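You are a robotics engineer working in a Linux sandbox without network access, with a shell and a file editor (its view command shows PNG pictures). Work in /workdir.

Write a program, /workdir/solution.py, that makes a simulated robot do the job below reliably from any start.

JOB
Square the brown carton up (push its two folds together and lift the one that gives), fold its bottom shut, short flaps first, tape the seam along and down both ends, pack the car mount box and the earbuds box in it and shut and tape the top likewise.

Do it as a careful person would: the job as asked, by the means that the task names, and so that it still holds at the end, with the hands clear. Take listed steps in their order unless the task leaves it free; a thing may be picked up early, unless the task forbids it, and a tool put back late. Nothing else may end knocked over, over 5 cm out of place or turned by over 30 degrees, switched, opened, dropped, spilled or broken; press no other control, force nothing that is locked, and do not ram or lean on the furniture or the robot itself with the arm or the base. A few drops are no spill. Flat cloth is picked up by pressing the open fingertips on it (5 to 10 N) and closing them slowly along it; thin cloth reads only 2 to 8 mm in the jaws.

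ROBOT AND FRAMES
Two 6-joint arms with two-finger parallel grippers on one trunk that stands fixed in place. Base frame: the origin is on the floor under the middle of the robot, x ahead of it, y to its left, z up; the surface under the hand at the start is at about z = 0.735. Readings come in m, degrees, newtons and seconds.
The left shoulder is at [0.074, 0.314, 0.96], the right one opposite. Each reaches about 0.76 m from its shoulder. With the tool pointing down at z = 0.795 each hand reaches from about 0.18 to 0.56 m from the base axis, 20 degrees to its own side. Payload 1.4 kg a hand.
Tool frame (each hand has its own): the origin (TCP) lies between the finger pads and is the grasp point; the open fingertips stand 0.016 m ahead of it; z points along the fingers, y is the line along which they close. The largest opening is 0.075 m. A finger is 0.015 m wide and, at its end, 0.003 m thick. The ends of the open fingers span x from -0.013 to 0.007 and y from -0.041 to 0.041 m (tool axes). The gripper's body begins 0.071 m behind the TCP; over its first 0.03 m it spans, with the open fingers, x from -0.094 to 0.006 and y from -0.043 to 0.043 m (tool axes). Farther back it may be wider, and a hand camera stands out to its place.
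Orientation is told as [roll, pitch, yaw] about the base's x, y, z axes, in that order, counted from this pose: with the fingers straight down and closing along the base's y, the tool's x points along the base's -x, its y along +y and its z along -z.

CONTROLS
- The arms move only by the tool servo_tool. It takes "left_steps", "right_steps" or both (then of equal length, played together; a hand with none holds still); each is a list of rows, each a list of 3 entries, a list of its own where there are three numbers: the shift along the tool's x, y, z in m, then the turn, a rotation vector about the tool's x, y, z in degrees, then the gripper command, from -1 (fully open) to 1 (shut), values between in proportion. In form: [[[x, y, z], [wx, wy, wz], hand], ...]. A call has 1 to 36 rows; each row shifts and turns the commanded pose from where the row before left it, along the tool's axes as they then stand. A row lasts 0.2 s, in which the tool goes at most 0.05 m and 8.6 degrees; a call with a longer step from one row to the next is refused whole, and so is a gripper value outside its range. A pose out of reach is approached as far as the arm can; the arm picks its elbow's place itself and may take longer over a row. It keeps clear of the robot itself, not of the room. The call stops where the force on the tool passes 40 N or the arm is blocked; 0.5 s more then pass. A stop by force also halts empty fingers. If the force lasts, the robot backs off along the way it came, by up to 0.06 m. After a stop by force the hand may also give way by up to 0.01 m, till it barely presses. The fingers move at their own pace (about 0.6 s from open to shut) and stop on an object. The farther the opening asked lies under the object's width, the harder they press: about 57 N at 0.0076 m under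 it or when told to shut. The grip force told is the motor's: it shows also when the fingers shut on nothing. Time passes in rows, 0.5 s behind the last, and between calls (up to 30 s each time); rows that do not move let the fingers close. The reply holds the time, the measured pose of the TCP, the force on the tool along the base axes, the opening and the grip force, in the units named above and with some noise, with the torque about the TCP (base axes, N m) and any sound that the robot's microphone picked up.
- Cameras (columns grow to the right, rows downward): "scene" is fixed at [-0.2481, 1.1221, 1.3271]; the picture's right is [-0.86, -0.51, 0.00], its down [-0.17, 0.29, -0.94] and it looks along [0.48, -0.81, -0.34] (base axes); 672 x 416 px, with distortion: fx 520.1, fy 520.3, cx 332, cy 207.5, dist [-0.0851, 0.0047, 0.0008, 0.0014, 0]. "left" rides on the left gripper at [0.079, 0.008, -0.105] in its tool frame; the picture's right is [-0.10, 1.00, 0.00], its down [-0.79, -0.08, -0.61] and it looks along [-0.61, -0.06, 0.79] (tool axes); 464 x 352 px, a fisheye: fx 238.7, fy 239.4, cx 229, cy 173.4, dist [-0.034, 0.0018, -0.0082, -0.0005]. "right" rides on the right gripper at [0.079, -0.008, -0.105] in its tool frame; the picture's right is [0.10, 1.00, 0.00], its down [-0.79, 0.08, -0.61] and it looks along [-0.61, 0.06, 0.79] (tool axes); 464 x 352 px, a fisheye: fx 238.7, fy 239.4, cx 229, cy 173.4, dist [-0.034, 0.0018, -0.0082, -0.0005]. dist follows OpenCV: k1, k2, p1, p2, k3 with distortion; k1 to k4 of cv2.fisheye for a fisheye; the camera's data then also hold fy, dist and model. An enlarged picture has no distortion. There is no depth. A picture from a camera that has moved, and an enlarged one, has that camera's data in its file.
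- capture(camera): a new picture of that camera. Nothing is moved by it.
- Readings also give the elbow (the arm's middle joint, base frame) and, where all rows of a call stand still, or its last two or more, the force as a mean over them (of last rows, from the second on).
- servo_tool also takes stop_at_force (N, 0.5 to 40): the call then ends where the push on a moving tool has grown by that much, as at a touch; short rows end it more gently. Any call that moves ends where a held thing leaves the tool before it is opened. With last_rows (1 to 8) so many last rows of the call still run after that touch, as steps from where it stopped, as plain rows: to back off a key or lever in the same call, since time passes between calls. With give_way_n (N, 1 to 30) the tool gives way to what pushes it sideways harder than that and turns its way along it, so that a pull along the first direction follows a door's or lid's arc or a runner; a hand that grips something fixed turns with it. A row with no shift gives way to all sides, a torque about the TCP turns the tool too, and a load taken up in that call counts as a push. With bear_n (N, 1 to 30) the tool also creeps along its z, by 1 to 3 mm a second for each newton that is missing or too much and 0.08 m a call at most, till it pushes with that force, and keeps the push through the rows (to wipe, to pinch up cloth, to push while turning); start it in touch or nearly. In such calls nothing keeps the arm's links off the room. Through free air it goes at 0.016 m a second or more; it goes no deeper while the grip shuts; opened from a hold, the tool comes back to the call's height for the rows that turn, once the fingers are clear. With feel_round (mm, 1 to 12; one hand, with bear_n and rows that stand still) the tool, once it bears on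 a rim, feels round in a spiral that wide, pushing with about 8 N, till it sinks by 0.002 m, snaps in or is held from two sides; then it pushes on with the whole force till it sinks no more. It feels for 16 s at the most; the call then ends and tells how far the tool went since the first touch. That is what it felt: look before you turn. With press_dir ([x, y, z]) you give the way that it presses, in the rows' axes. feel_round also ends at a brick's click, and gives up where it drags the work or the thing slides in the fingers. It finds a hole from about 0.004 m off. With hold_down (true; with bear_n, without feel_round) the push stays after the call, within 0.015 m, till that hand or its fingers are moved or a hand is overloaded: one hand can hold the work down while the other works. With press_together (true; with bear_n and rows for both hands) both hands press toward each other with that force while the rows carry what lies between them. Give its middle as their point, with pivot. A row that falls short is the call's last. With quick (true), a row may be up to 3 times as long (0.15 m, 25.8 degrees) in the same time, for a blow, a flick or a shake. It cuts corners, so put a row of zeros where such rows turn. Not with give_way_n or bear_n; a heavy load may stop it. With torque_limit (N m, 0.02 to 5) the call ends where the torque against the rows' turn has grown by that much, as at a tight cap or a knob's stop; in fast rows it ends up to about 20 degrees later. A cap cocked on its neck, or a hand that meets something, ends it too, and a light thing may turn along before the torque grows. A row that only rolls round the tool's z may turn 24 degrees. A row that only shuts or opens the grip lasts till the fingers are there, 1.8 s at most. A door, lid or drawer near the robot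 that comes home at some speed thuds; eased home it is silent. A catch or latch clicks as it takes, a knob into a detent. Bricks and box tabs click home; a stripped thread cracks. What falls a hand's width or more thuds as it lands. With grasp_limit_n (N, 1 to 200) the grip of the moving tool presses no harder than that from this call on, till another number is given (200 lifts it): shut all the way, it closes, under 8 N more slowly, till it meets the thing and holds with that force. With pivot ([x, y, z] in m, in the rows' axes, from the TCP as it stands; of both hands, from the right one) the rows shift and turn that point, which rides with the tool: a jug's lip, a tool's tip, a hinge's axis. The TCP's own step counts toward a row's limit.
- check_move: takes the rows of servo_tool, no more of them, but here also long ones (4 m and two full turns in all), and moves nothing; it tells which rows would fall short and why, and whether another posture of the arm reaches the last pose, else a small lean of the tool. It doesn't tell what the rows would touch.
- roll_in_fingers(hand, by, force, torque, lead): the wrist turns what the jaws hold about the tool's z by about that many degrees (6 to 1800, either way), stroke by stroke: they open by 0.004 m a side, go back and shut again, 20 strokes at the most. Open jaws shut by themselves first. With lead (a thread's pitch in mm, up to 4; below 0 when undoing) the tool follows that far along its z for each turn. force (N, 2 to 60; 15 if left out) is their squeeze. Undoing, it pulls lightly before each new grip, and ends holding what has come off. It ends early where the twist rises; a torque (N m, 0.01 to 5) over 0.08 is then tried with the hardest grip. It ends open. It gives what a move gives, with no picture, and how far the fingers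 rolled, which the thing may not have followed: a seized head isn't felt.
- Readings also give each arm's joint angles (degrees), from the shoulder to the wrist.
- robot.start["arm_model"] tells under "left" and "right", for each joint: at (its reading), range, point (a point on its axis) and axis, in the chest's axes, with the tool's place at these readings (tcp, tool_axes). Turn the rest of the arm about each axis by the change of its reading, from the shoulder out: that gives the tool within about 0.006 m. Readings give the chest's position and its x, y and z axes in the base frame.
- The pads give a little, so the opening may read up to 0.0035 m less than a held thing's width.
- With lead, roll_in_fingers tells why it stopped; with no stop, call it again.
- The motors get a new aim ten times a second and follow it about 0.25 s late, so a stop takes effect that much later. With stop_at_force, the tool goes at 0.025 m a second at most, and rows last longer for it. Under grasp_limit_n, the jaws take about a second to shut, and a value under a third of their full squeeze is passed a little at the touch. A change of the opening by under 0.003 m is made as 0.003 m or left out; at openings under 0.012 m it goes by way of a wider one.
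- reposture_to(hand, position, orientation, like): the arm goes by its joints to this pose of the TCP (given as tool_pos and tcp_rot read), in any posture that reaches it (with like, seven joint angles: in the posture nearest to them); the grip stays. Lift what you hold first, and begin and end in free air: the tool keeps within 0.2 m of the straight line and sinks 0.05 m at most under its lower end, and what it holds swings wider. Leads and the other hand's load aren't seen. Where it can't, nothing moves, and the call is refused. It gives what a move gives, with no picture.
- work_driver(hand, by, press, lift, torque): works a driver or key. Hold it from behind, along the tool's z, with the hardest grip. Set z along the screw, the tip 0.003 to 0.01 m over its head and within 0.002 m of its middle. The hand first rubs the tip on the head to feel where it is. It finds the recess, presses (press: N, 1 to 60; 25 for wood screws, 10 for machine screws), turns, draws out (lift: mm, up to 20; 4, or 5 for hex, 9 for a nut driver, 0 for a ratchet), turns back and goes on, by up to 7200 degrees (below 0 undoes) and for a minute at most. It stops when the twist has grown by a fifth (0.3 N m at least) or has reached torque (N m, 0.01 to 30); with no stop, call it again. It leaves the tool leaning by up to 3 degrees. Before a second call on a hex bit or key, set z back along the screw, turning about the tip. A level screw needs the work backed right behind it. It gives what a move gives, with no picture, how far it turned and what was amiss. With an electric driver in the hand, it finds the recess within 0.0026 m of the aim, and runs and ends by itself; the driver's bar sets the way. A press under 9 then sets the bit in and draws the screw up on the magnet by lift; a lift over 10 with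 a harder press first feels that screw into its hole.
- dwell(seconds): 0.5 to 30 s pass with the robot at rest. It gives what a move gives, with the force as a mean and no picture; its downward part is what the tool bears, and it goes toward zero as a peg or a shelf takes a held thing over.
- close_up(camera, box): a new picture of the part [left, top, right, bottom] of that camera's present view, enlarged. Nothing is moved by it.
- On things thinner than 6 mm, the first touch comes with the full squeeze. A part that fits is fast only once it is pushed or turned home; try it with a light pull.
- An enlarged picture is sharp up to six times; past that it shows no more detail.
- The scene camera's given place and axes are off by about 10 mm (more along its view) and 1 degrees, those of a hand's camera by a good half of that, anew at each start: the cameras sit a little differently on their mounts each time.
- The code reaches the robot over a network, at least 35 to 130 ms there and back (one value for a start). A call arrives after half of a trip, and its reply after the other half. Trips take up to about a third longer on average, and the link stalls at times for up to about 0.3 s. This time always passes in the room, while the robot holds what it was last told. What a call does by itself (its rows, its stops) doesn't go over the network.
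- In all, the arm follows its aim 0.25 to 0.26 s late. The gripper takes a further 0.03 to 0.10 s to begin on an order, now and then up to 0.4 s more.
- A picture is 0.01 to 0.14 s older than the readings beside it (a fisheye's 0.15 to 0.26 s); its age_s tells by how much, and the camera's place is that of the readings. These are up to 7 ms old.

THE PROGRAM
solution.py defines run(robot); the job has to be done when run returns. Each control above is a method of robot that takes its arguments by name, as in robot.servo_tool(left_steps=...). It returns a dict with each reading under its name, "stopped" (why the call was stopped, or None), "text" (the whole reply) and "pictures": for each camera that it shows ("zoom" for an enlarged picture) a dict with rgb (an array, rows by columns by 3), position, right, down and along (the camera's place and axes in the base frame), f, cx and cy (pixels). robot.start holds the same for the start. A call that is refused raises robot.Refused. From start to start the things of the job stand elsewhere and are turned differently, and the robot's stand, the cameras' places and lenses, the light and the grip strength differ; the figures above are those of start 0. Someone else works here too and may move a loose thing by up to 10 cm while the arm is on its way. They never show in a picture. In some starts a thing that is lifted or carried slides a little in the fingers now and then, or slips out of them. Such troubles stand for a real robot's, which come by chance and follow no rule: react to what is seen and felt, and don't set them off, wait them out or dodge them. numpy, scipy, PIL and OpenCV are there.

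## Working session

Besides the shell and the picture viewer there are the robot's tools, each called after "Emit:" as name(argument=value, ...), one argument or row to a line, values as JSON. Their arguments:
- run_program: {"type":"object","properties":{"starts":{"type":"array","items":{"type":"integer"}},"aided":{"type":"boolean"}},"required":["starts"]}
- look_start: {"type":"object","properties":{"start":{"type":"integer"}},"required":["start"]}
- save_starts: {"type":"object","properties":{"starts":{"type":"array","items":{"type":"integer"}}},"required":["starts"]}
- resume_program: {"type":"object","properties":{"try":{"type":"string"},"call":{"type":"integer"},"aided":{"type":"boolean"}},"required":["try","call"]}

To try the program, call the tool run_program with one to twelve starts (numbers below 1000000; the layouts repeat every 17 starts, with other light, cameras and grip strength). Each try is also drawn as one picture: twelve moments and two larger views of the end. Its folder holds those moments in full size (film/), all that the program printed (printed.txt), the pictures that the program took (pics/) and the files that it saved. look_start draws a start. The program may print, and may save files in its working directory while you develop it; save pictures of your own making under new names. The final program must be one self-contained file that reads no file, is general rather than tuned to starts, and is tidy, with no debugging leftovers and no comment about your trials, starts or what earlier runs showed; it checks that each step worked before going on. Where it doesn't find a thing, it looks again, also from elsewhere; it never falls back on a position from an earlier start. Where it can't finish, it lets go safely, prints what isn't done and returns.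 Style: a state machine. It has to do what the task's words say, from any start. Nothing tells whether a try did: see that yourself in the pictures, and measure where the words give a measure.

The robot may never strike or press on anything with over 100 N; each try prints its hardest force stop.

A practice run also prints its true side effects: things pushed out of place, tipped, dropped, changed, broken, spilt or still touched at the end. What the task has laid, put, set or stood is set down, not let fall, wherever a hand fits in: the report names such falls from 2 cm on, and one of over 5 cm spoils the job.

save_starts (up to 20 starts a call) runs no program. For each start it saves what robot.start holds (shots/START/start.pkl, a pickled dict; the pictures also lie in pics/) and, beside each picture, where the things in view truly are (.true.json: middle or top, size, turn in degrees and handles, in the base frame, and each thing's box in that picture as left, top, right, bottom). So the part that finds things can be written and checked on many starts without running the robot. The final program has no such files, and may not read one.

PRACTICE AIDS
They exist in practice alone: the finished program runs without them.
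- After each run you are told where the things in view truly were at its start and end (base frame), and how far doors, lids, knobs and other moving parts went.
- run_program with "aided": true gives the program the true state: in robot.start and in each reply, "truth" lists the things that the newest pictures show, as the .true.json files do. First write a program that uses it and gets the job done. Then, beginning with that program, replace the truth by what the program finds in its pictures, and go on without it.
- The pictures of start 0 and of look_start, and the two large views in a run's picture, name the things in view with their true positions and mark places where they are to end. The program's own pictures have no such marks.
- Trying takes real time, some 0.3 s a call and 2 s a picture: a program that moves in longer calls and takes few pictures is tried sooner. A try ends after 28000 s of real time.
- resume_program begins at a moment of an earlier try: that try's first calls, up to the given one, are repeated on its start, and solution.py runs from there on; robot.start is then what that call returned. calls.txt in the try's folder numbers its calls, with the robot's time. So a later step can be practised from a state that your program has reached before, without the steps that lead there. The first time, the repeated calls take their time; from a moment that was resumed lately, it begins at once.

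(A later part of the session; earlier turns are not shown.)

```bash
cd /workdir && cmp solution.py final_114.py && echo same && wc solution.py && ls runs | tail -30
```

```text
same
  2031  12858 103406 solution.py
108_start39
108_start40
108_start42
108_start43
108_start44
108_start45
108_start46
108_start47
108_start48
108_start49
108_start50
109_start47
110_start47
111_start47
112_start47
113_start47
114_start51
114_start52
114_start53
114_start54
114_start55
114_start56
114_start57
114_start58
114_start59
114_start60
114_start61
114_start62
115_start55
115_start57
```

```bash
cd /workdir && sed -n 1,420p p/40_job.py
```

```text
# ---------------------------------------------------------------- the job

REST = (0, 5, 100, 70, 90, 0)
SURVEY = (((0, 5, 100, 70, 90, 0), (12, 15, 95, 39, 66, -70)),
          ((-15, -5, 141, 24, 53, -23), (37, -1, 106, 53, 109, 30)),
          ((2, 18, 93, 53, 44, -29), (7, -7, 141, 15, 52, -26)),
          ((14, 39, 50, 71, 45, 58), (-3, -7, 127, 62, 55, -91)),
          ((26, -5, 131, 22, 74, 22), (-10, 35, 89, 69, 49, 17)),
          ((35, -12, 123, 43, 61, -47), (0, 5, 100, 70, 90, 0)))
SWEEP = (REST, (-35, 0, 110, 55, 90, 0), (35, 0, 110, 55, 90, 0), (0, -15, 130, 25, 90, 0),
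         (20, 3, 104, 84, 90, 0), (-35, 3, 104, 84, 90, 0))
# How far from its last place a thing is looked for.
NEAR, FAR, ANYWHERE = (.12, .12, 40), (.2, .26, 90), (.26, .4, 175)
MIDDLE = vec(.425, 0, -90)      # where the standing carton is worked on
CAMERA = vec(.079, 0, -.105)
GUN, FLIPPED_GUN, UPENDED_GUN = 'tape gun', 'upside-down tape gun', 'tape gun on its roll'
STANCES = {GUN: np.eye(3), FLIPPED_GUN: turn(X * 180), UPENDED_GUN: turn(-Y * 20.5) @ turn(-X * 90)}
GUN_REST = vec(.39, -.44, 55)       # here the right hand can take the gun either way round
ROLLER, ROLLER_RADIUS = vec(.2235, -.034, 0), .012
WIDTHS = {GUN: .023, FLIPPED_GUN: .023, 'car mount box': .054, 'earbuds box': .054}      # as the jaws read them
GRIP_DEPTH = .026
# For packing: how far behind its middle a box is gripped, the hand's pitch, and the box's offset in the carton.
PACKING = {'car mount box': (.03, 6, -.008), 'earbuds box': (.02, 0, -.01)}

# The pose of a held thing's own axes in the tool's, and where and how it shows in the hand's camera.
Held = namedtuple('Held', 'name at axes mask pattern')


def alike(seen, place, distance, angle):
    """Whether a thing was seen, and so near to this place (x, y, yaw)."""
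    return seen is not None and norm((seen - place)[:2]) < distance and abs(wrap(seen[2] - place[2])) < angle


class Job:
    """The state machine. Each state does one step, checks it, and names the state to come."""

    def __init__(self, robot):
        self.body = Body(robot)
        self.eyes = Eyes(self.body)
        self.left, self.right = self.arms = self.body.arms
        self.board = self.bench = self.carton = self.gun_home = None
        self.views = []         # of the last look
        self.places = {}        # (x, y, yaw) of the boxes and the gun
        self.held = {arm: None for arm in self.arms}
        self.packed, self.ends_taped = [], 0

    # ------------------------------------------------------------ looking

    def viewpoint(self, arm, target, azimuth, slope):
        """The pose with the camera on the target that looks most nearly this way and is easy to reach."""
        for swing, dip, distance in itertools.product((0, 15, -15, -30), (0, -8, 8, -16), (.38, .33, .44)):
            way = heading(-arm.side * (azimuth + swing)) * cos(slope + dip) - UP * sin(slope + dip)
            view = Goal(target - way * distance, rpy(0, slope + dip - 72, atan2(way[1], way[0])), OPEN, at=CAMERA)
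            if arm.ease(view) > 8 and view.p[1] * arm.side > .15:
                return view
        return arm.posture(REST, OPEN)

    def look(self, target, azimuth, slope=48, arms=None):
        arms = arms or self.arms
        self.body.fly({arm: self.viewpoint(arm, target, azimuth, slope) for arm in arms})
        self.views = [self.eyes.take(arm) for arm in arms]

    def find_carton(self, *stances, arms=None):
        """Looks for the carton as it was last known, or as one of the stances given; first near
        its place, then from other sides and all over the table."""
        stances, best = stances or [self.carton], (0, None)
        for azimuth, spans in ((60, NEAR), (80, NEAR), (40, FAR), (70, FAR)):
            self.look(stances[0].centre + UP * .02, azimuth, arms=arms)
            best = max(best, self.match(stances, spans), key=lambda found: found[0])
            if best[0] > .55:
                self.carton = best[1]
                return self.carton
        raise Trouble('the carton is not seen as it should stand')

    def match(self, stances, spans):
        """The share of the edges shown for the stance that suits the last views best, and that stance."""
        found = []
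        for stance in stances:
            x, quality = self.eyes.locate(self.views, lambda *x: Carton(*x, *stance[4:]).blocks(), stance[:4],
                                          [.01 if stance.shear < 5 else 8], spans)
            found.append((quality, Carton(*x, *stance[4:])))
            if quality > .8:
                break
        return max(found, key=lambda match: match[0])

    def on_carton(self, middle, spans):
        """What the last views show of a patch, given from the carton's top toward the left, away and up."""
        carton = self.carton
        points = carton.top + grid(middle, spans, [.005] * 3) @ carton.ways
        return visible(self.views, points, carton.blocks())

    def taped(self, along, up, spans):
        """Whether a patch in line with the seam is redder than the card beside it."""
        strip, *bare = (self.on_carton((along, across, up), spans) @ (2, 1, 0) for across in (0, -.05, .05))
        bare = np.concatenate(bare)
        return len(strip) > 0 and len(bare) > 0 and np.mean(strip > np.median(bare) + .035) > .85

    def strip_shows(self):
        """Whether tape is seen down the right end and along the seam to beyond its middle."""
        seam = self.taped(-.04, CARD, (.06, .01, 0))
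        for azimuth in (85, 70, 50):
            self.look(self.carton.top, azimuth, 34, [self.right])
            seam = seam or self.taped(-.04, CARD, (.06, .01, 0))
            if seam and self.taped(-HALF_LENGTH - .002, -.022, (0, .01, .01)):
                return True
        return False

    def holds(self, name):
        """Looks down into the open carton: whether the box's colour shows there, lighter than the card."""
        carton, arm, box = self.carton, self.left, BOXES[name]
        self.rest(self.right)
        self.body.fly({arm: Goal(level(carton.top + carton.left * .02) + UP * .96, carton.leaning(arm, 0, 20), OPEN)})
        points = grid(UP * (self.load_top() + box.size[2]), (.1, .07, 0), [.004] * 3) @ carton.ways
        features, trusted = self.eyes.take(arm).look_at(level(carton.top) + points[None])
        light = features[..., 2] > np.median(features[..., 2][trusted])
        return (likeness(features, box.colour) * light * trusted).sum() * .004 ** 2 > .05 * box.size[:2].prod()

    def load_top(self):
        return BOARD_TOP + CARD + sum(BOXES[name].size[2] for name in self.packed)

    def floor(self, points):
        """The height of the board or the table under each point; nan off the table."""
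        x, y, _ = ((np.atleast_2d(points) - vec(*self.board[:2], 0)) @ turn(UP * self.board[2])).T
        table = np.where((abs(x - .15) < .41) & (abs(y) < .58), BOARD_TOP - .006, np.nan)
        return np.where((abs(x) < .23) & (abs(y) < .49), BOARD_TOP, table)

    def origin(self, name, place):
        """The middle of a box's foot, or of the gun's handle."""
        floor = np.nan_to_num(self.floor(vec(*place[:2], 0))[0], nan=BOARD_TOP)
        return vec(*place[:2], floor if name in BOXES else BOARD_TOP + .029)

    @staticmethod
    def axes(name, place):
        return turn(UP * place[2]) @ STANCES.get(name, np.eye(3))

    def sight(self, name, views, guess, spans):
        """How far beyond doubt a box or the gun shows in these views, and its place. Looked for
        near its last place, it has most likely stayed there."""
        def gun(x, y, yaw, z):
            return gun_blocks(vec(x, y, z), self.axes(name, (x, y, yaw)))

        height = self.origin(name, guess)[2]
        if name in BOXES:
            place, quality = self.eyes.locate_box(views, BOXES[name], height, guess, spans)
            stayed, match = find_print(views[0], BOXES[name], grid(guess, (.012, .012, 12), (.004, .004, 6)), height)
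        else:
            place, quality = self.eyes.locate(views, gun, (*guess, height), [.008], spans)
            _, match, stayed = self.eyes.settle(views, gun, (*guess, height), [.008])
        sureness = quality - (.48 if name in BOXES else .6)
        if spans is NEAR and match > max(.4, quality - .2):
            sureness, place = match - .4, stayed
        return sureness, vec(*place[:2], wrap(place[2]))

    def spot(self, name, views, guess, spans):
        """The thing's place, or None."""
        sureness, place = self.sight(name, views, guess, spans)
        return place if sureness > 0 else None

    def sweep(self, arm):
        """Yields views all over this arm's side of the table."""
        for q in SWEEP:
            self.body.fly({arm: arm.posture(q, OPEN)})
            yield self.eyes.take(arm)
        self.rest(arm)

    def search_box(self, name):
        views = []
        for view in self.sweep(self.left):
            views.append(view)
            self.places[name] = self.spot(name, views, (.42, .3, 0), ANYWHERE)
            if self.places[name] is not None:
                return
        raise Trouble(f'the {name} is not found')

    def search_gun(self):
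        """Names the stance in which the gun is found. A glimpse of it is followed by a straight look."""
        def likeliest(views, *where):
            return max(((*self.sight(name, views, *where), name) for name in STANCES), key=lambda sight: sight[0])

        for arm in self.right, self.left:
            for view in self.sweep(arm):
                sureness, place, _ = likeliest([view], (.42, .3 * arm.side, 0), ANYWHERE)
                if sureness > -.2:
                    x, y, _ = target = self.origin(GUN, place) + heading(place[2]) * .07
                    self.look(target, arm.side * atan2(arm.shoulder[1] - y, x), 62, [arm])
                    sureness, place, name = likeliest(self.views, place, (.1, .1, 175))
                    if sureness > -.08:
                        self.places[name] = place
                        return name
        raise Trouble('the tape gun is not found')

    # ------------------------------------------------------------ picking and placing

    def ease(self, arm, *holds):
        """The arm's ease in coming down to these holds; less where the hand comes near the board or the carton."""
        goals = [backed(hold, distance) for hold in holds for distance in (0, .11)]
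        points = np.concatenate([goal.p + (np.r_[HAND, PALM] - goal.at) @ goal.R.T for goal in goals])
        room = min(points[:, 2].min() - BOARD_TOP, self.carton.distance(points) if self.carton.standing else np.inf)
        return min(arm.ease(*goals), (room - .01) * 600)

    def approach(self, arm, name, holds, aside):
        """Comes down over a thing, this far aside, and looks at it on the way. Gives the easiest
        of holds(place), or None if the thing is not where it was."""
        def merit(goal):
            return self.ease(arm, goal) + 6 * (norm(rotvec(goal.R @ arm.pose()[1].T)) < 45)

        def easiest():
            hold = max(holds(self.places[name]), key=merit)
            if self.ease(arm, hold) < -5.5:
                raise Trouble(f'the {name} cannot be taken where it is')
            return hold

        if self.places[name] is None:
            raise Trouble(f'the {name} is not seen where it was')
        for height in (.11, .07, .038):
            place, hold = self.places[name], easiest()
            self.body.reach({arm: backed(hold._replace(p=hold.p + hold.R[:, 0] * aside), height)}, .25, height == .11)
            seen = self.places[name] = self.spot(name, [self.eyes.take(arm)], place, NEAR)
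            if not alike(seen, place, .018, 12):
                self.body.move({arm: backed(hold, .11)})
                return None
        return easiest()

    def pick(self, arm, name, holds):
        hold = next(filter(None, (self.approach(arm, name, holds, aside) for aside in (0, 0, .02, -.02))), None)
        if hold is None:
            raise Trouble(f'the {name} does not stay where it is seen')
        self.body.reach({arm: [backed(hold, .032), hold]}, .06)
        self.body.grip(arm, SHUT, 6, grasp_limit_n=30 if name in BOXES else 200)
        if abs(arm.opening - WIDTHS[name]) > .007:
            self.body.grip(arm, OPEN, grasp_limit_n=200)
            self.body.move({arm: backed(hold, .11)})
            raise Trouble(f'the {name} was missed')
        (p, R), place = arm.pose(ZERO), self.places[name]
        axes = R @ hold.R.T @ self.axes(name, place)
        origin, view = self.origin(name, place), self.eyes.take(arm)
        mask = view.covered(box_blocks(BOXES[name], origin, axes) if name in BOXES else gun_blocks(origin, axes))
        self.held[arm] = Held(name, R.T @ (origin - p) * vec(1, 0, 1), R.T @ axes, mask, view.pattern(mask))
        self.weigh(arm)

    def check_hold(self, arm):
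        """Looks whether what is held still sits in the fingers as it was taken. Gives the view past it."""
        held, view = self.held[arm], self.eyes.take(arm)
        if view.pattern(held.mask) @ held.pattern < .2:
            raise Trouble(f'the {held.name} has slid in the fingers')
        view.hidden |= cv2.dilate(np.uint8(held.mask), np.ones((9, 9), np.uint8))
        return view

    def weigh(self, arm):
        held = self.held[arm]
        arm.weight = 0
        if held:
            arm.weight, centre = (BOXES[held.name].weight, ZERO) if held.name in BOXES else (4.1, vec(.12, .01, 0))
            arm.weight_at = held.at + held.axes @ centre

    def lose(self, arm):
        """The hand no longer bears its thing, which has to be seen before its place is known."""
        self.places[self.held[arm].name] = self.held[arm] = None
        self.weigh(arm)

    def carried(self, arm, p, axes, push=ZERO, at=ZERO):
        """The goal that brings the point `at` of the held thing to p, and its axes to `axes`."""
        held = self.held[arm]
        return Goal(p, axes @ held.axes.T, SHUT, push, held.at + held.axes @ at)

    def resting(self, arm, place):
        name = self.held[arm].name
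        return self.carried(arm, self.origin(name, place), self.axes(name, place))

    def let_go(self, arm, goal):
        """Lowers what is held the last bit, till it stands, and opens the hand."""
        self.body.move({arm: raised(goal, .02)}, .1)
        self.body.move({arm: goal}, .04)
        self.lose(arm)
        self.body.move({arm: goal._replace(push=-UP)}, .04)
        self.body.grip(arm, OPEN, grasp_limit_n=200)

    def put(self, arm, place):
        """Sets down what is held, and looks whether it stands where it should."""
        name, goal = self.held[arm].name, self.resting(arm, place)
        self.body.move({arm: backed(goal, .07)}, .15)
        self.let_go(arm, goal)
        self.body.move({arm: backed(goal, .11)._replace(grip=OPEN)})
        seen = self.places[name] = self.spot(name, [self.eyes.take(arm)], place, NEAR)
        if not alike(seen, place, .028, 18):
            raise Trouble(f'the {name} is not where it was put')

    def shift(self, arm, place):
        """Moves what was just picked to another place on the table."""
        p, R = arm.pose()
        self.body.move({arm: [Goal(p + UP * .02, R), backed(Goal(p + UP * .02, R), .06)]})
        self.put(arm, place)

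    def box_holds(self, name, place, back, pitch):
        p = self.origin(name, place) + UP * (BOXES[name].size[2] - GRIP_DEPTH)
        return [Goal(p - heading(yaw) * back, rpy(0, pitch, yaw), OPEN) for yaw in (place[2], place[2] + 180)]

    def gun_hold(self, name, place, nose, lean, tilt=0):
        """A grip of the handle with the gun's nose toward the tool's x (1) or away from it (-1).
        The hand leans along the handle and tilts across it."""
        axes = turn(UP * place[2])
        return Goal(self.origin(name, place) + axes[:, 0] * (.03 if name == GUN else .015),
                    axes @ turn(X * tilt) @ np.diag([nose, -nose, -1]) @ turn(Y * lean * nose), OPEN, at=ZERO)

    def pick_gun(self, arm, name, *grip):
        self.pick(arm, name, lambda place: [self.gun_hold(name, place, *grip)])

    def grip_for(self, arm, name, target):
        """The grip that is easiest in taking the gun from its place to another."""
        def merit(grip):
            ease = min(self.ease(arm, *[self.gun_hold(name, end, *grip) for end in (place, target)]),
                       arm.ease(self.gun_hold(name, midway, *grip)) + 10)
            return min(ease, 0) - abs(grip[2]) / 12, ease

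        place = self.places[name]
        midway = vec(*(place + target)[:2] / 2, place[2] + wrap(target[2] - place[2]) / 2)
        return max(itertools.product((-1, 1), (10, 20, 30, 40), (0, 12, -12, 24, -24)), key=merit)

    def carry_gun(self, name, target):
        arm = self.right
        self.pick_gun(arm, name, *self.grip_for(arm, name, target))
        if self.gun_home is None:
            self.gun_home = self.places[name]
        self.shift(arm, target)
        self.rest(arm)

    def move_gun(self, target):
        self.rest(*self.arms)
        if self.places[GUN] is None:
            self.find_gun()
        if abs(self.places[GUN][2]) > 105:      # the wrist does not turn it round in one go
            yaw = 80 * np.sign(self.places[GUN][2])
            self.carry_gun(GUN, vec(.43, -.39, yaw) - heading(yaw) * .09)
        self.carry_gun(GUN, target)

    def find_gun(self):
        """A gun that has slipped out of the hand may lie anywhere and anyhow. It is brought to the
        right hand's side, the right way up."""
        name = None
        for _ in range(5):
            name = name or self.search_gun()
            arm = self.left if self.places[name][1] > 0 else self.right
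            if name == UPENDED_GUN:
                name = self.tip_gun_over(arm)
            elif arm is self.left:
                self.pass_gun(name)
            elif name == FLIPPED_GUN:
                name = self.upend_gun()
            else:
                return
            self.rest(*self.arms)
        raise Trouble('the tape gun does not come to lie the right way up')

    def pass_gun(self, name):
        """The left hand carries the gun over the carton, to where both hands reach it."""
        arm, target = self.left, vec(max(.26, self.board[0] - .25), -.165, -72)
        self.body.fly({self.right: self.right.posture((-50, 0, 110, 55, 90, 0))})
        self.pick_gun(arm, name, *self.grip_for(arm, name, target))
        route = [arm.above(self.resting(arm, place), .23)._replace(grip=None)
                 for place in (self.places[name], (.33, .22, 20), (.3, -.05, -35), target)]
        self.body.move({arm: [raised(self.resting(arm, self.places[name]), .02), *route]})
        self.put(arm, target)
        self.body.move({arm: route[:0:-1]})

    def upend_gun(self):
        """Stands the upside-down gun on its roll, with the hand level."""
        arm = self.right
        self.carry_gun(FLIPPED_GUN, vec(.42, -.33, -100))
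        self.pick_gun(arm, FLIPPED_GUN, 1, 20)
        standing = self.carried(arm, vec(.55, -.37, BOARD_TOP + .097), turn(UP * -112) @ turn(Y * 10) @ turn(-X * 90))
        self.body.move({arm: raised(self.resting(arm, self.places[FLIPPED_GUN]), .1)})
        self.body.fly({arm: raised(standing, .06)})
        self.let_go(arm, standing)
        clear = backed(standing, .06)._replace(grip=OPEN)
        self.body.move({arm: [clear, raised(clear, .12)]}, .05)

    def tip_gun_over(self, arm):
        """A fingertip lays the gun that stands on its roll on its side."""
        place = self.places[UPENDED_GUN]
        spot, face = self.origin(GUN, place) + heading(place[2]) * .106 + UP * .055, heading(place[2] + 90)
        before, after = arm.pointing(spot + face * .048), arm.pointing(spot - face * .025)
        self.body.fly({arm: arm.above(before, .1)})
        self.body.reach({arm: before})
        self.body.move({arm: after}, .04)
        self.body.move({arm: arm.above(before, .1)})

    def rest(self, *arms):
        self.body.fly({arm: arm.posture(REST) for arm in arms})

    # ------------------------------------------------------------ states: making room

    def survey(self):
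        views = []
        for pair in SURVEY:
            self.body.fly({arm: arm.posture(q, OPEN) for arm, q in zip(self.arms, pair)})
            views += [self.eyes.take(arm) for arm in self.arms]
        flat, self.board, quality = self.eyes.calibrate(views)
        if quality < .5:
            raise Trouble('the flat carton and the board are not seen clearly')
        self.carton = Carton(*flat, 2.0, False, UNFOLDED, UNFOLDED)
        self.right.wall = self.board[1] - .6
        self.bench = vec(.435, np.clip(self.board[1], -.135, -.085) + .11, 0)
        for name in BOXES:
            self.places[name] = self.spot(name, views[0::2], (.42, .17, 0), (.25, .3, 175))
        self.places[GUN] = self.spot(GUN, views[1::2], (.38, -.56, 10), (.2, .27, 60))
        return 'make_room'

    def outline(self, name, place, margin):
        corners = grid(ZERO, np.r_[BOXES[name].size[:2] / 2 + margin, 0], np.r_[BOXES[name].size[:2] / 2 + margin, 1])
        return moved(corners, np.array([place]))[0]

    def in_the_way(self, name, place, margin=0):
        x, y, _ = (self.outline(name, place, margin) - self.bench).T
        return ((abs(x) < .16) & (y < .2)).any()

    def box_ease(self, name, place, back, pitch):
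        return max(self.ease(self.left, hold) for hold in self.box_holds(name, place, back, pitch))
```

```bash
cd /workdir && sed -n 420,760p p/40_job.py
```

```text
    def packable(self, name, place):
        return self.box_ease(name, place, *PACKING[name][:2])

    def parking_place(self, name):
        """The nearest level, free place out of the way from which a box can be packed, and the hand's
        pitch for taking it there."""
        now = self.places[name]
        pitches = {pitch: self.box_ease(name, now, 0, pitch) for pitch in (15, 0, -12, -24, -36)}
        wanted = min(8, max(pitches.values()))
        places = sorted(grid((.4, .27, 15), (.2, .21, 75), (.02, .01, 30)), key=lambda place: norm((place - now)[:2]))
        for (apart, margin), place in itertools.product(((.125, 8), (.1, 5), (.09, 0)), places):
            if (np.ptp(self.floor(self.outline(name, place, .008))) == 0 and not self.in_the_way(name, place, .01)
                    and all(norm((place - self.places[other])[:2]) > apart for other in {*BOXES} - {name, *self.packed})
                    and self.packable(name, place) > margin):
                ease, pitch = max((min(ease, self.box_ease(name, place, 0, pitch)), pitch)
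                                  for pitch, ease in pitches.items())
                if ease >= wanted:
                    return place, pitch
        raise Trouble(f'there is no room for the {name}')

    def park(self, name):
        """Moves a box aside if it would be hit, or could not be taken as packing needs."""
        arm, (margin, ease) = self.left, (-.02, -2) if self.ends_taped else (0, 4)
        if self.in_the_way(name, self.places[name], margin) or self.packable(name, self.places[name]) < ease:
            place, pitch = self.parking_place(name)
            self.pick(arm, name, lambda place: self.box_holds(name, place, 0, pitch))
            self.shift(arm, max((place, place + (0, 0, 180)), key=lambda way: arm.ease(self.resting(arm, way))))

    def make_room(self):
        names = [name for name in BOXES if name not in self.packed]
        for name in names:
            if self.places[name] is None:
                self.search_box(name)
        for name in names:
            self.park(name)
        return 'pack' if self.ends_taped else 'place_flat'

    def slide(self, step, handle):
        """Two fingertips press on the flat carton, `handle` to either side of its middle, and slide it
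        by a step (x, y, yaw)."""
        carton = self.carton
        heights = {arm: BOARD_TOP + 2 * CARD for arm in self.arms}

        def spot(arm, share):
            middle = level(carton.centre + step * share) + UP * heights[arm]
            return middle + turn(UP * step[2] * share) @ handle * arm.side

        def finger(arm, share, force=0, drag=0):
            ahead = unit(spot(arm, share + .01) - spot(arm, share))
            return arm.pointing(spot(arm, share), push=ahead * drag - UP * force)

        self.body.fly({arm: raised(finger(arm, 0), .06) for arm in self.arms})
        self.body.move({arm: [raised(finger(arm, 0), .005), finger(arm, 0, 5)] for arm in self.arms}, .1)
        heights = {arm: arm.pose()[0][2] - .002 for arm in self.arms}
        self.body.move({arm: [finger(arm, share, 6, 3.6) for share in np.linspace(0, 1, 7)] for arm in self.arms}, .07)
        self.body.insist([{arm: finger(arm, 1, 6, 3.6) for arm in self.arms}], .04)
        self.body.move({arm: [finger(arm, 1, force) for force in (6, 4, 2, 1, 0)] + [raised(finger(arm, 1), .06)]
                        for arm in self.arms})
        self.carton = Carton(*(step + carton[:3]), *carton[3:])

    def place_flat(self):
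        """Slides the flat carton to where both hands reach it well."""
        for _ in range(7):
            flat = self.find_carton()
            step = vec(self.bench[0], self.bench[1] - .11, -90) - flat[:3]
            if (abs(step) < (.018, .02, 7)).all():
                return 'square'
            if abs(step[2]) > 20:       # its corners swing wide, and must stay clear of what is behind the board
                step[0] = min(step[0], self.board[0] + .025 - flat.x)
            step *= min(1, 45 / (abs(step[2]) + 1), .15 / norm(step[:2]))
            way = heading(90 - step[2] / 2)
            self.slide(step, way / max(abs(way @ flat.left) / .165, abs(way @ flat.away) / .1, 1 / .145))
        raise Trouble('the flat carton does not slide into place')

    # ------------------------------------------------------------ states: squaring up

    def square(self):
        """Pushes the two folds together and lifts the right one, till the walls lean the other way.
        They only give when pushed at the height of their hinges. With the hands resting on the
        board, the fingers' lean and gap put a tip just there."""
        carton, left, right = self.carton, self.left, self.right
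        u, yaw = carton.left, carton.yaw + 90

        def finger(arm, p, push=ZERO, lean=40):
            return Goal(p, rpy(-lean, 0, yaw), SHUT, push) if arm is left else Goal(p, rpy(35, 0, yaw), gap(.01), push)

        def diagonal(shear):
            """From the left fold to the right one."""
            return UP * WIDTH * sin(shear) - u * (LENGTH + WIDTH * cos(shear))

        def squeeze(reach, force, lean=40):
            push = unit(reach) * force
            return {left: finger(left, stop, level(push) * .8 - UP * 3, lean),
                    right: finger(right, stop + reach, -push)}

        def span():
            return norm(left.pose()[0] - right.pose()[0])

        first = diagonal(carton.shear)
        beside = {arm: level(carton.centre - (first / 2 - u * off) * arm.side) + UP * BOARD_TOP
                  for arm, off in ((left, .018), (right, .026))}
        self.body.fly({arm: finger(arm, p + UP * (.075 + first[2])) for arm, p in beside.items()})
        self.body.move({arm: finger(arm, p + UP * .02) for arm, p in beside.items()})
        self.body.move({arm: finger(arm, p - UP * .002, -UP * 3) for arm, p in beside.items()}, .03)
        stop, start = left.pose()[0] - UP * .002, right.pose()[0] + UP * max(0, first[2] - .016)
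        self.body.move({left: finger(left, stop, -u * 2 - UP * 3),
                        right: [finger(right, start + UP * .002), finger(right, start + UP * .002 + u * .04, u)]}, .04)
        start = vec(*right.pose()[0][:2], start[2])
        self.body.move({right: [finger(right, start, u * force - UP * 3 * (first[2] < .016)) for force in (1, 4)]}, .04)
        stop, shut = vec(*left.pose()[0][:2], stop[2]), span()
        for force in (6, 7.5, 9, 11, 13, 15.5, 18, 21):
            tilt = max(min(force * 2.5 - 9, 15), atan2(first[2], -first @ u))
            self.body.move(squeeze((UP * sin(tilt) - u * cos(tilt)) * shut, force), .05)
            if span() < shut - .012 - force * .0006:
                break
        else:
            self.body.move(in_turn(*[squeeze(unit(first) * shut, force) for force in (7, 0)]), .05)
            raise Trouble('the carton does not open')
        self.body.move(in_turn(*[squeeze(diagonal(shear), force, lean) for shear, force, lean in (
            (50, 9, 40), (70, 7, 40), (90, 6, 44), (105, 5, 51), (120, 5, 58)) if shear > carton.shear + 15]), .07)
        self.body.wait(10)
        self.body.move(in_turn(squeeze(diagonal(100), 2, 58), squeeze(diagonal(80) * 1.07, 0, 58)), .08)
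        self.body.move({left: Goal(stop + u * .08 + UP * .14, rpy(-40, -10, yaw)),
                        right: finger(right, stop + diagonal(75) + UP * .09)})
        x, y, _ = stop - u * .005 + diagonal(70) / 2
        self.carton = carton._replace(x=x, y=y, shear=70)
        return 'ease_creases'

    def ease_creases(self):
        """Leans the walls far over for a while, so that they spring back to square."""
        carton = self.find_carton(*[self.carton._replace(shear=shear) for shear in (80, 65, 50)])
        u, arm = carton.left, self.right
        floor = carton.centre - WIDTH / 2 * (UP * sin(carton.shear) - u * cos(carton.shear))

        def finger(angle, force, lift=0):
            p = floor - u * (.03 + WIDTH * cos(angle)) + UP * (WIDTH * sin(angle) + CARD + lift)
            return Goal(p, rpy(15, -12, carton.yaw + 90), SHUT, -UP * force)

        self.body.fly({self.left: self.left.posture(REST), arm: finger(carton.shear, 0, .05)})
        self.body.move({arm: [finger(carton.shear, 0), finger(carton.shear, 4), finger(100, 4.5),
                              finger(117, 4.5), finger(137, 6)]}, .06)
        self.body.wait(15)
        self.body.move({arm: [finger(115, 1.5), finger(100, 0), finger(90, 0, .015)]}, .04)
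        self.body.move({arm: finger(90, 0, .07)})
        x, y, _ = floor
        carton = self.find_carton(*[carton._replace(x=x, y=y, shear=shear) for shear in (90, 75, 55)])
        if carton.shear < 85:
            raise Trouble('the carton does not stay square')
        return 'tip_up'

    def tip_up(self):
        """Pinches the upper flap on the robot's side and stands the carton on its other end."""
        carton, arm = self.carton, self.right
        shut = carton.near == FOLDED
        depth, hang, foot, aside = ((HEIGHT / 2 + CARD, 60, self.bench[0] - .06, .005) if shut else
                                    (HEIGHT / 2 + FLAP, 50, self.bench[0] - .09, self.bench[1] - .035))

        def pinch(tilt, edge, bend, lift, grip, swing=40, short=0):
            """`edge` is where the lower edge of the other end stands."""
            axes = turn(UP * (carton.yaw + 90) * (1 - tilt / 90)) @ turn(Y * tilt)
            y = carton.y if tilt < 46 else aside - short * (not shut)
            centre = vec(edge, y, BOARD_TOP + lift) + turn(Y * tilt) @ vec(-depth, 0, .078)
            way, normal = axes @ vec(-cos(bend), 0, -sin(bend)), axes @ vec(-sin(bend), 0, cos(bend))
            return Goal(centre + axes @ vec(-.051, 0, .0765) + way * .048,
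                        frame(-way * cos(swing) + axes[:, 1] * sin(swing), y=-normal), grip, at=ZERO)

        edge = carton.x + depth
        hold = pinch(0, edge, -22, -.004, OPEN, 30)
        behind = hold._replace(p=hold.p - hold.R[:, 2] * .06)
        self.body.fly({self.left: self.left.posture(REST), arm: raised(behind, .05)})
        self.body.move({arm: raised(behind, -.02)})
        self.body.move({arm: [raised(hold, -.012), hold]}, .075)
        self.body.grip(arm, SHUT, 5)
        self.body.move({arm: [pinch(20, edge - .025, -18, -.005, SHUT), pinch(45, foot + .08, -15, .004, SHUT),
                              *(pinch(hang, foot, -15, lift, SHUT, short=.02) for lift in (.006, -.018)),
                              pinch(72, foot, -5, -.016, SHUT)]}, .07)
        self.body.grip(arm, .45, 3)
        upright = pinch(92, foot, 12, -.005, .45)
        self.body.move({arm: [pinch(82, foot, 5, -.005, .45), upright]}, .05)
        self.body.grip(arm, OPEN, 3)
        self.body.move({arm: upright._replace(p=upright.p - upright.R[:, 2] * .08 + UP * .01, grip=OPEN)})
        standing = Carton(self.bench[0], aside + .025, -90, 94, True, UNFOLDED, carton.near)
        if not self.find_carton(standing, carton).standing:
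            raise Trouble('the carton did not come to stand')
        return 'pack' if shut else 'true_up'

    def true_up(self):
        """In standing up, the carton goes out of square. The left hand pinches the near flap while
        the right one pushes the right end till it is square again."""
        carton, left, right = self.aligned(), self.left, self.right

        def side(shear):
            """From the near wall to the far one."""
            return WIDTH * (carton.left * cos(shear) + carton.away * sin(shear))

        def finger(shear, off, force=0):
            p = near - carton.left * (HALF_LENGTH + off) + side(shear) * .78 + UP * .05
            return Goal(p, carton.leaning(right, 35, 20), SHUT, carton.left * force)

        near = carton.top - side(carton.shear) / 2
        pinch = Goal(near + carton.left * .025 + UP * .052, carton.leaning(left, 30), OPEN, at=ZERO)
        clear = {left: backed(pinch, .065), right: raised(finger(carton.shear, .035), .05)}
        self.body.fly(clear)
        self.body.reach({left: pinch, right: finger(carton.shear, .03)})
        self.body.grip(left, SHUT, 5)
        self.body.move({right: [finger(carton.shear, .004), finger(87, .004, 1.5), finger(carton.shear, .03)]}, .04)
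        self.body.grip(left, OPEN)
        self.body.move(clear)
        if self.find_carton(carton._replace(shear=89)).shear > 94:
            raise Trouble('the standing carton does not stay square')
        return 'fold_short_flaps'

    # ------------------------------------------------------------ states: shutting an opening

    def fold_short_flaps(self):
        """Presses them far down into the carton, so that they spring back to level."""
        carton = self.aligned()

        def hinge(arm):
            return carton.left * arm.side * .112 - UP * .004, carton.left * arm.side

        def finger(arm, fold, moment=0, off=.006):
            """Coming out again, the hands keep further apart."""
            radius, spread = (.045, 5) if fold and not moment else (.05, 0)
            p, normal = carton.on_flap(*hinge(arm), fold, radius, off)
            inward = np.interp(fold, (0, 60, 110, 128, 143), (35, 30, 24, 22, 19)) + spread
            forward = np.interp(fold, (0, 110), (15, 10))
            return Goal(p, carton.leaning(arm, inward, forward), SHUT, -normal * moment / radius)

        def folds():
            return [carton.fold_at(*hinge(arm), arm.pose()[0]) for arm in self.arms]

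        self.body.fly({arm: raised(finger(arm, 0, off=.035), .06) for arm in self.arms})
        self.body.move({arm: finger(arm, 0, off=.035) for arm in self.arms})
        self.body.move({arm: [finger(arm, 0)] + [finger(arm, fold, .35) for fold in (20, 45, 70, 90)]
                        for arm in self.arms}, .06)
        if min(folds()) > 60:
            self.body.move({arm: [finger(arm, fold, .35) for fold in (110, 128, 143)] for arm in self.arms}, .06)
            self.body.wait(10)
        deepest = min(folds())
        way_out = [(fold, 0, off) for fold, off in ((135, .006), (110, .01), (85, .02), (60, .04)) if fold < deepest]
        self.body.move({arm: [finger(arm, *stage) for stage in way_out] + [raised(finger(arm, 0, off=.02), .06)]
                        for arm in self.arms}, .12)
        if deepest < 135:
            raise Trouble('the short flaps do not go down')
        self.find_carton(carton._replace(near=SHORT_IN, shear=92))
        return 'fold_long_flaps'

    def fold_long_flaps(self):
        """The right hand draws the far flap down while the left one braces the carton, and then
        holds the carton by that flap while the left one pushes the near flap down."""
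        carton, left, right = self.aligned(), self.left, self.right

        def hinge(arm):
            return -carton.away * arm.side * .0765, -carton.away * arm.side

        def finger(arm, fold, force=0, off=.005):
            radius = np.interp(fold, (0, 36, 72, 90), (.059, .061, .052, .056))
            p, normal = carton.on_flap(*hinge(arm), fold, radius, off)
            forward = np.interp(fold, (0, 90), (22, 4) if arm is right else (-10, 0))
            return Goal(p + carton.left * arm.side * .022, carton.leaning(arm, 45, forward), SHUT, -normal * force)

        def brace(push, off=.004):
            p = carton.on_flap(*hinge(left), 0, -.008, off)[0]
            return Goal(p - carton.left * .03, carton.leaning(left, 38, 32), SHUT, -level(push))

        def anchor(push):
            return Goal(pinned, carton.leaning(right, 36), SHUT, -UP * 8.5 - level(push) * .75)

        def fold(arm, other, hold):
            def stage(*flap):
                return {arm: finger(arm, *flap), other: hold(finger(arm, *flap).push)}

            self.body.move(stage(first[arm], 1), .06)
            self.body.insist([stage(angle, force * min(1, (angle - first[arm]) / 18)) for angle, force in (
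                (18, 6), (36, 6), (54, 6.5), (72, 7.5), (90, 10)) if angle > first[arm]], .05)
            miss = arm.pose()[0] - finger(arm, 90).p
            return -.02 < miss[2] < .008 and norm(miss) < .035

        first = {right: carton.near[0], left: carton.near[2]}
        self.body.fly({left: raised(brace(ZERO, .045), .1), right: raised(finger(right, first[right], off=.035), .04)})
        self.body.reach({left: brace(ZERO, .025), right: finger(right, first[right], off=.03)})
        away = [brace(ZERO, .03), raised(brace(ZERO, .045), .1)]
        if fold(right, left, brace):
            pinned = right.pose()[0]
            self.body.move({left: [brace(ZERO, .03), finger(left, 0, off=.035), finger(left, first[left], off=.03)],
                            right: anchor(ZERO)})
            if fold(left, right, anchor):
                self.body.wait(8)
            away = [finger(left, 70, off=.01), raised(finger(left, 50, off=.035), .05)]
        self.body.move({left: away, right: [finger(right, 70, off=.01), raised(finger(right, 50, off=.035), .05)]}, .1)
        if min(self.find_long_flaps()) < 30:
            raise Trouble('the long flaps do not go down')
        return 'tape' if self.gun_home is not None else 'turn_gun'

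    def find_long_flaps(self):
        folds = itertools.product((53, 32, 5), (97,), (53, 32, 5), (97,))
        return self.find_carton(*[self.carton._replace(near=near) for near in folds]).near[::2]

    def turn_gun(self):
        """The gun can only be taken the wrong way round where it lies, so it is first laid down turned."""
        self.move_gun(GUN_REST)
        return 'tape'

    def holding(self, lift, force, opening):
        """The left hand's open fingers on the two long flaps."""
        carton = self.carton
        return Goal(carton.top + carton.left * .05 + UP * (.004 + lift), carton.leaning(self.left, 38), gap(opening),
                    -UP * force)

    def tape(self):
        """Runs a strip up the right end and along the seam, while the left hand holds the flaps down."""
        carton, (left, right) = self.aligned(), self.arms
        self.body.fly({left: backed(self.holding(.06, 0, .07), .04)})
        self.body.move({left: [self.holding(.05, 0, .07), self.holding(.03, 0, .07), self.holding(.015, 6, .06),
                               self.holding(0, 15, .045)]}, .07)
        if left.pose()[0][2] > carton.top[2] + .016:
            raise Trouble('the long flaps do not lie down')
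        seen = self.find_carton(carton._replace(near=FOLDED), arms=[right])
        if alike(vec(*seen[:3]), carton[:3], .02, 8):       # one hand's view counts for less than that of both
            self.carton = Carton(*np.average([carton[:3], seen[:3]], 0, (2, 1)), *seen[3:])
        self.rest(right)
        self.pick_gun(right, GUN, 1, 25)
        self.body.move({right: raised(self.resting(right, self.places[GUN]), .1)})
        self.run_strip()
        self.lay_gun_down()
        self.find_carton(self.carton, self.carton._replace(near=SPRUNG))
        if not self.strip_shows():
            raise Trouble('the tape has not stuck')
        return self.after_taping()

    def after_taping(self):
        self.ends_taped += 1
        if self.ends_taped % 2:
            return 'spin'
        return 'return_gun' if self.packed else 'turn_over'

    def gun_upright(self, p, lean, push=ZERO):
        """The goal with the roller at p; the lean is the handle's, toward the left."""
        u = self.carton.left
```

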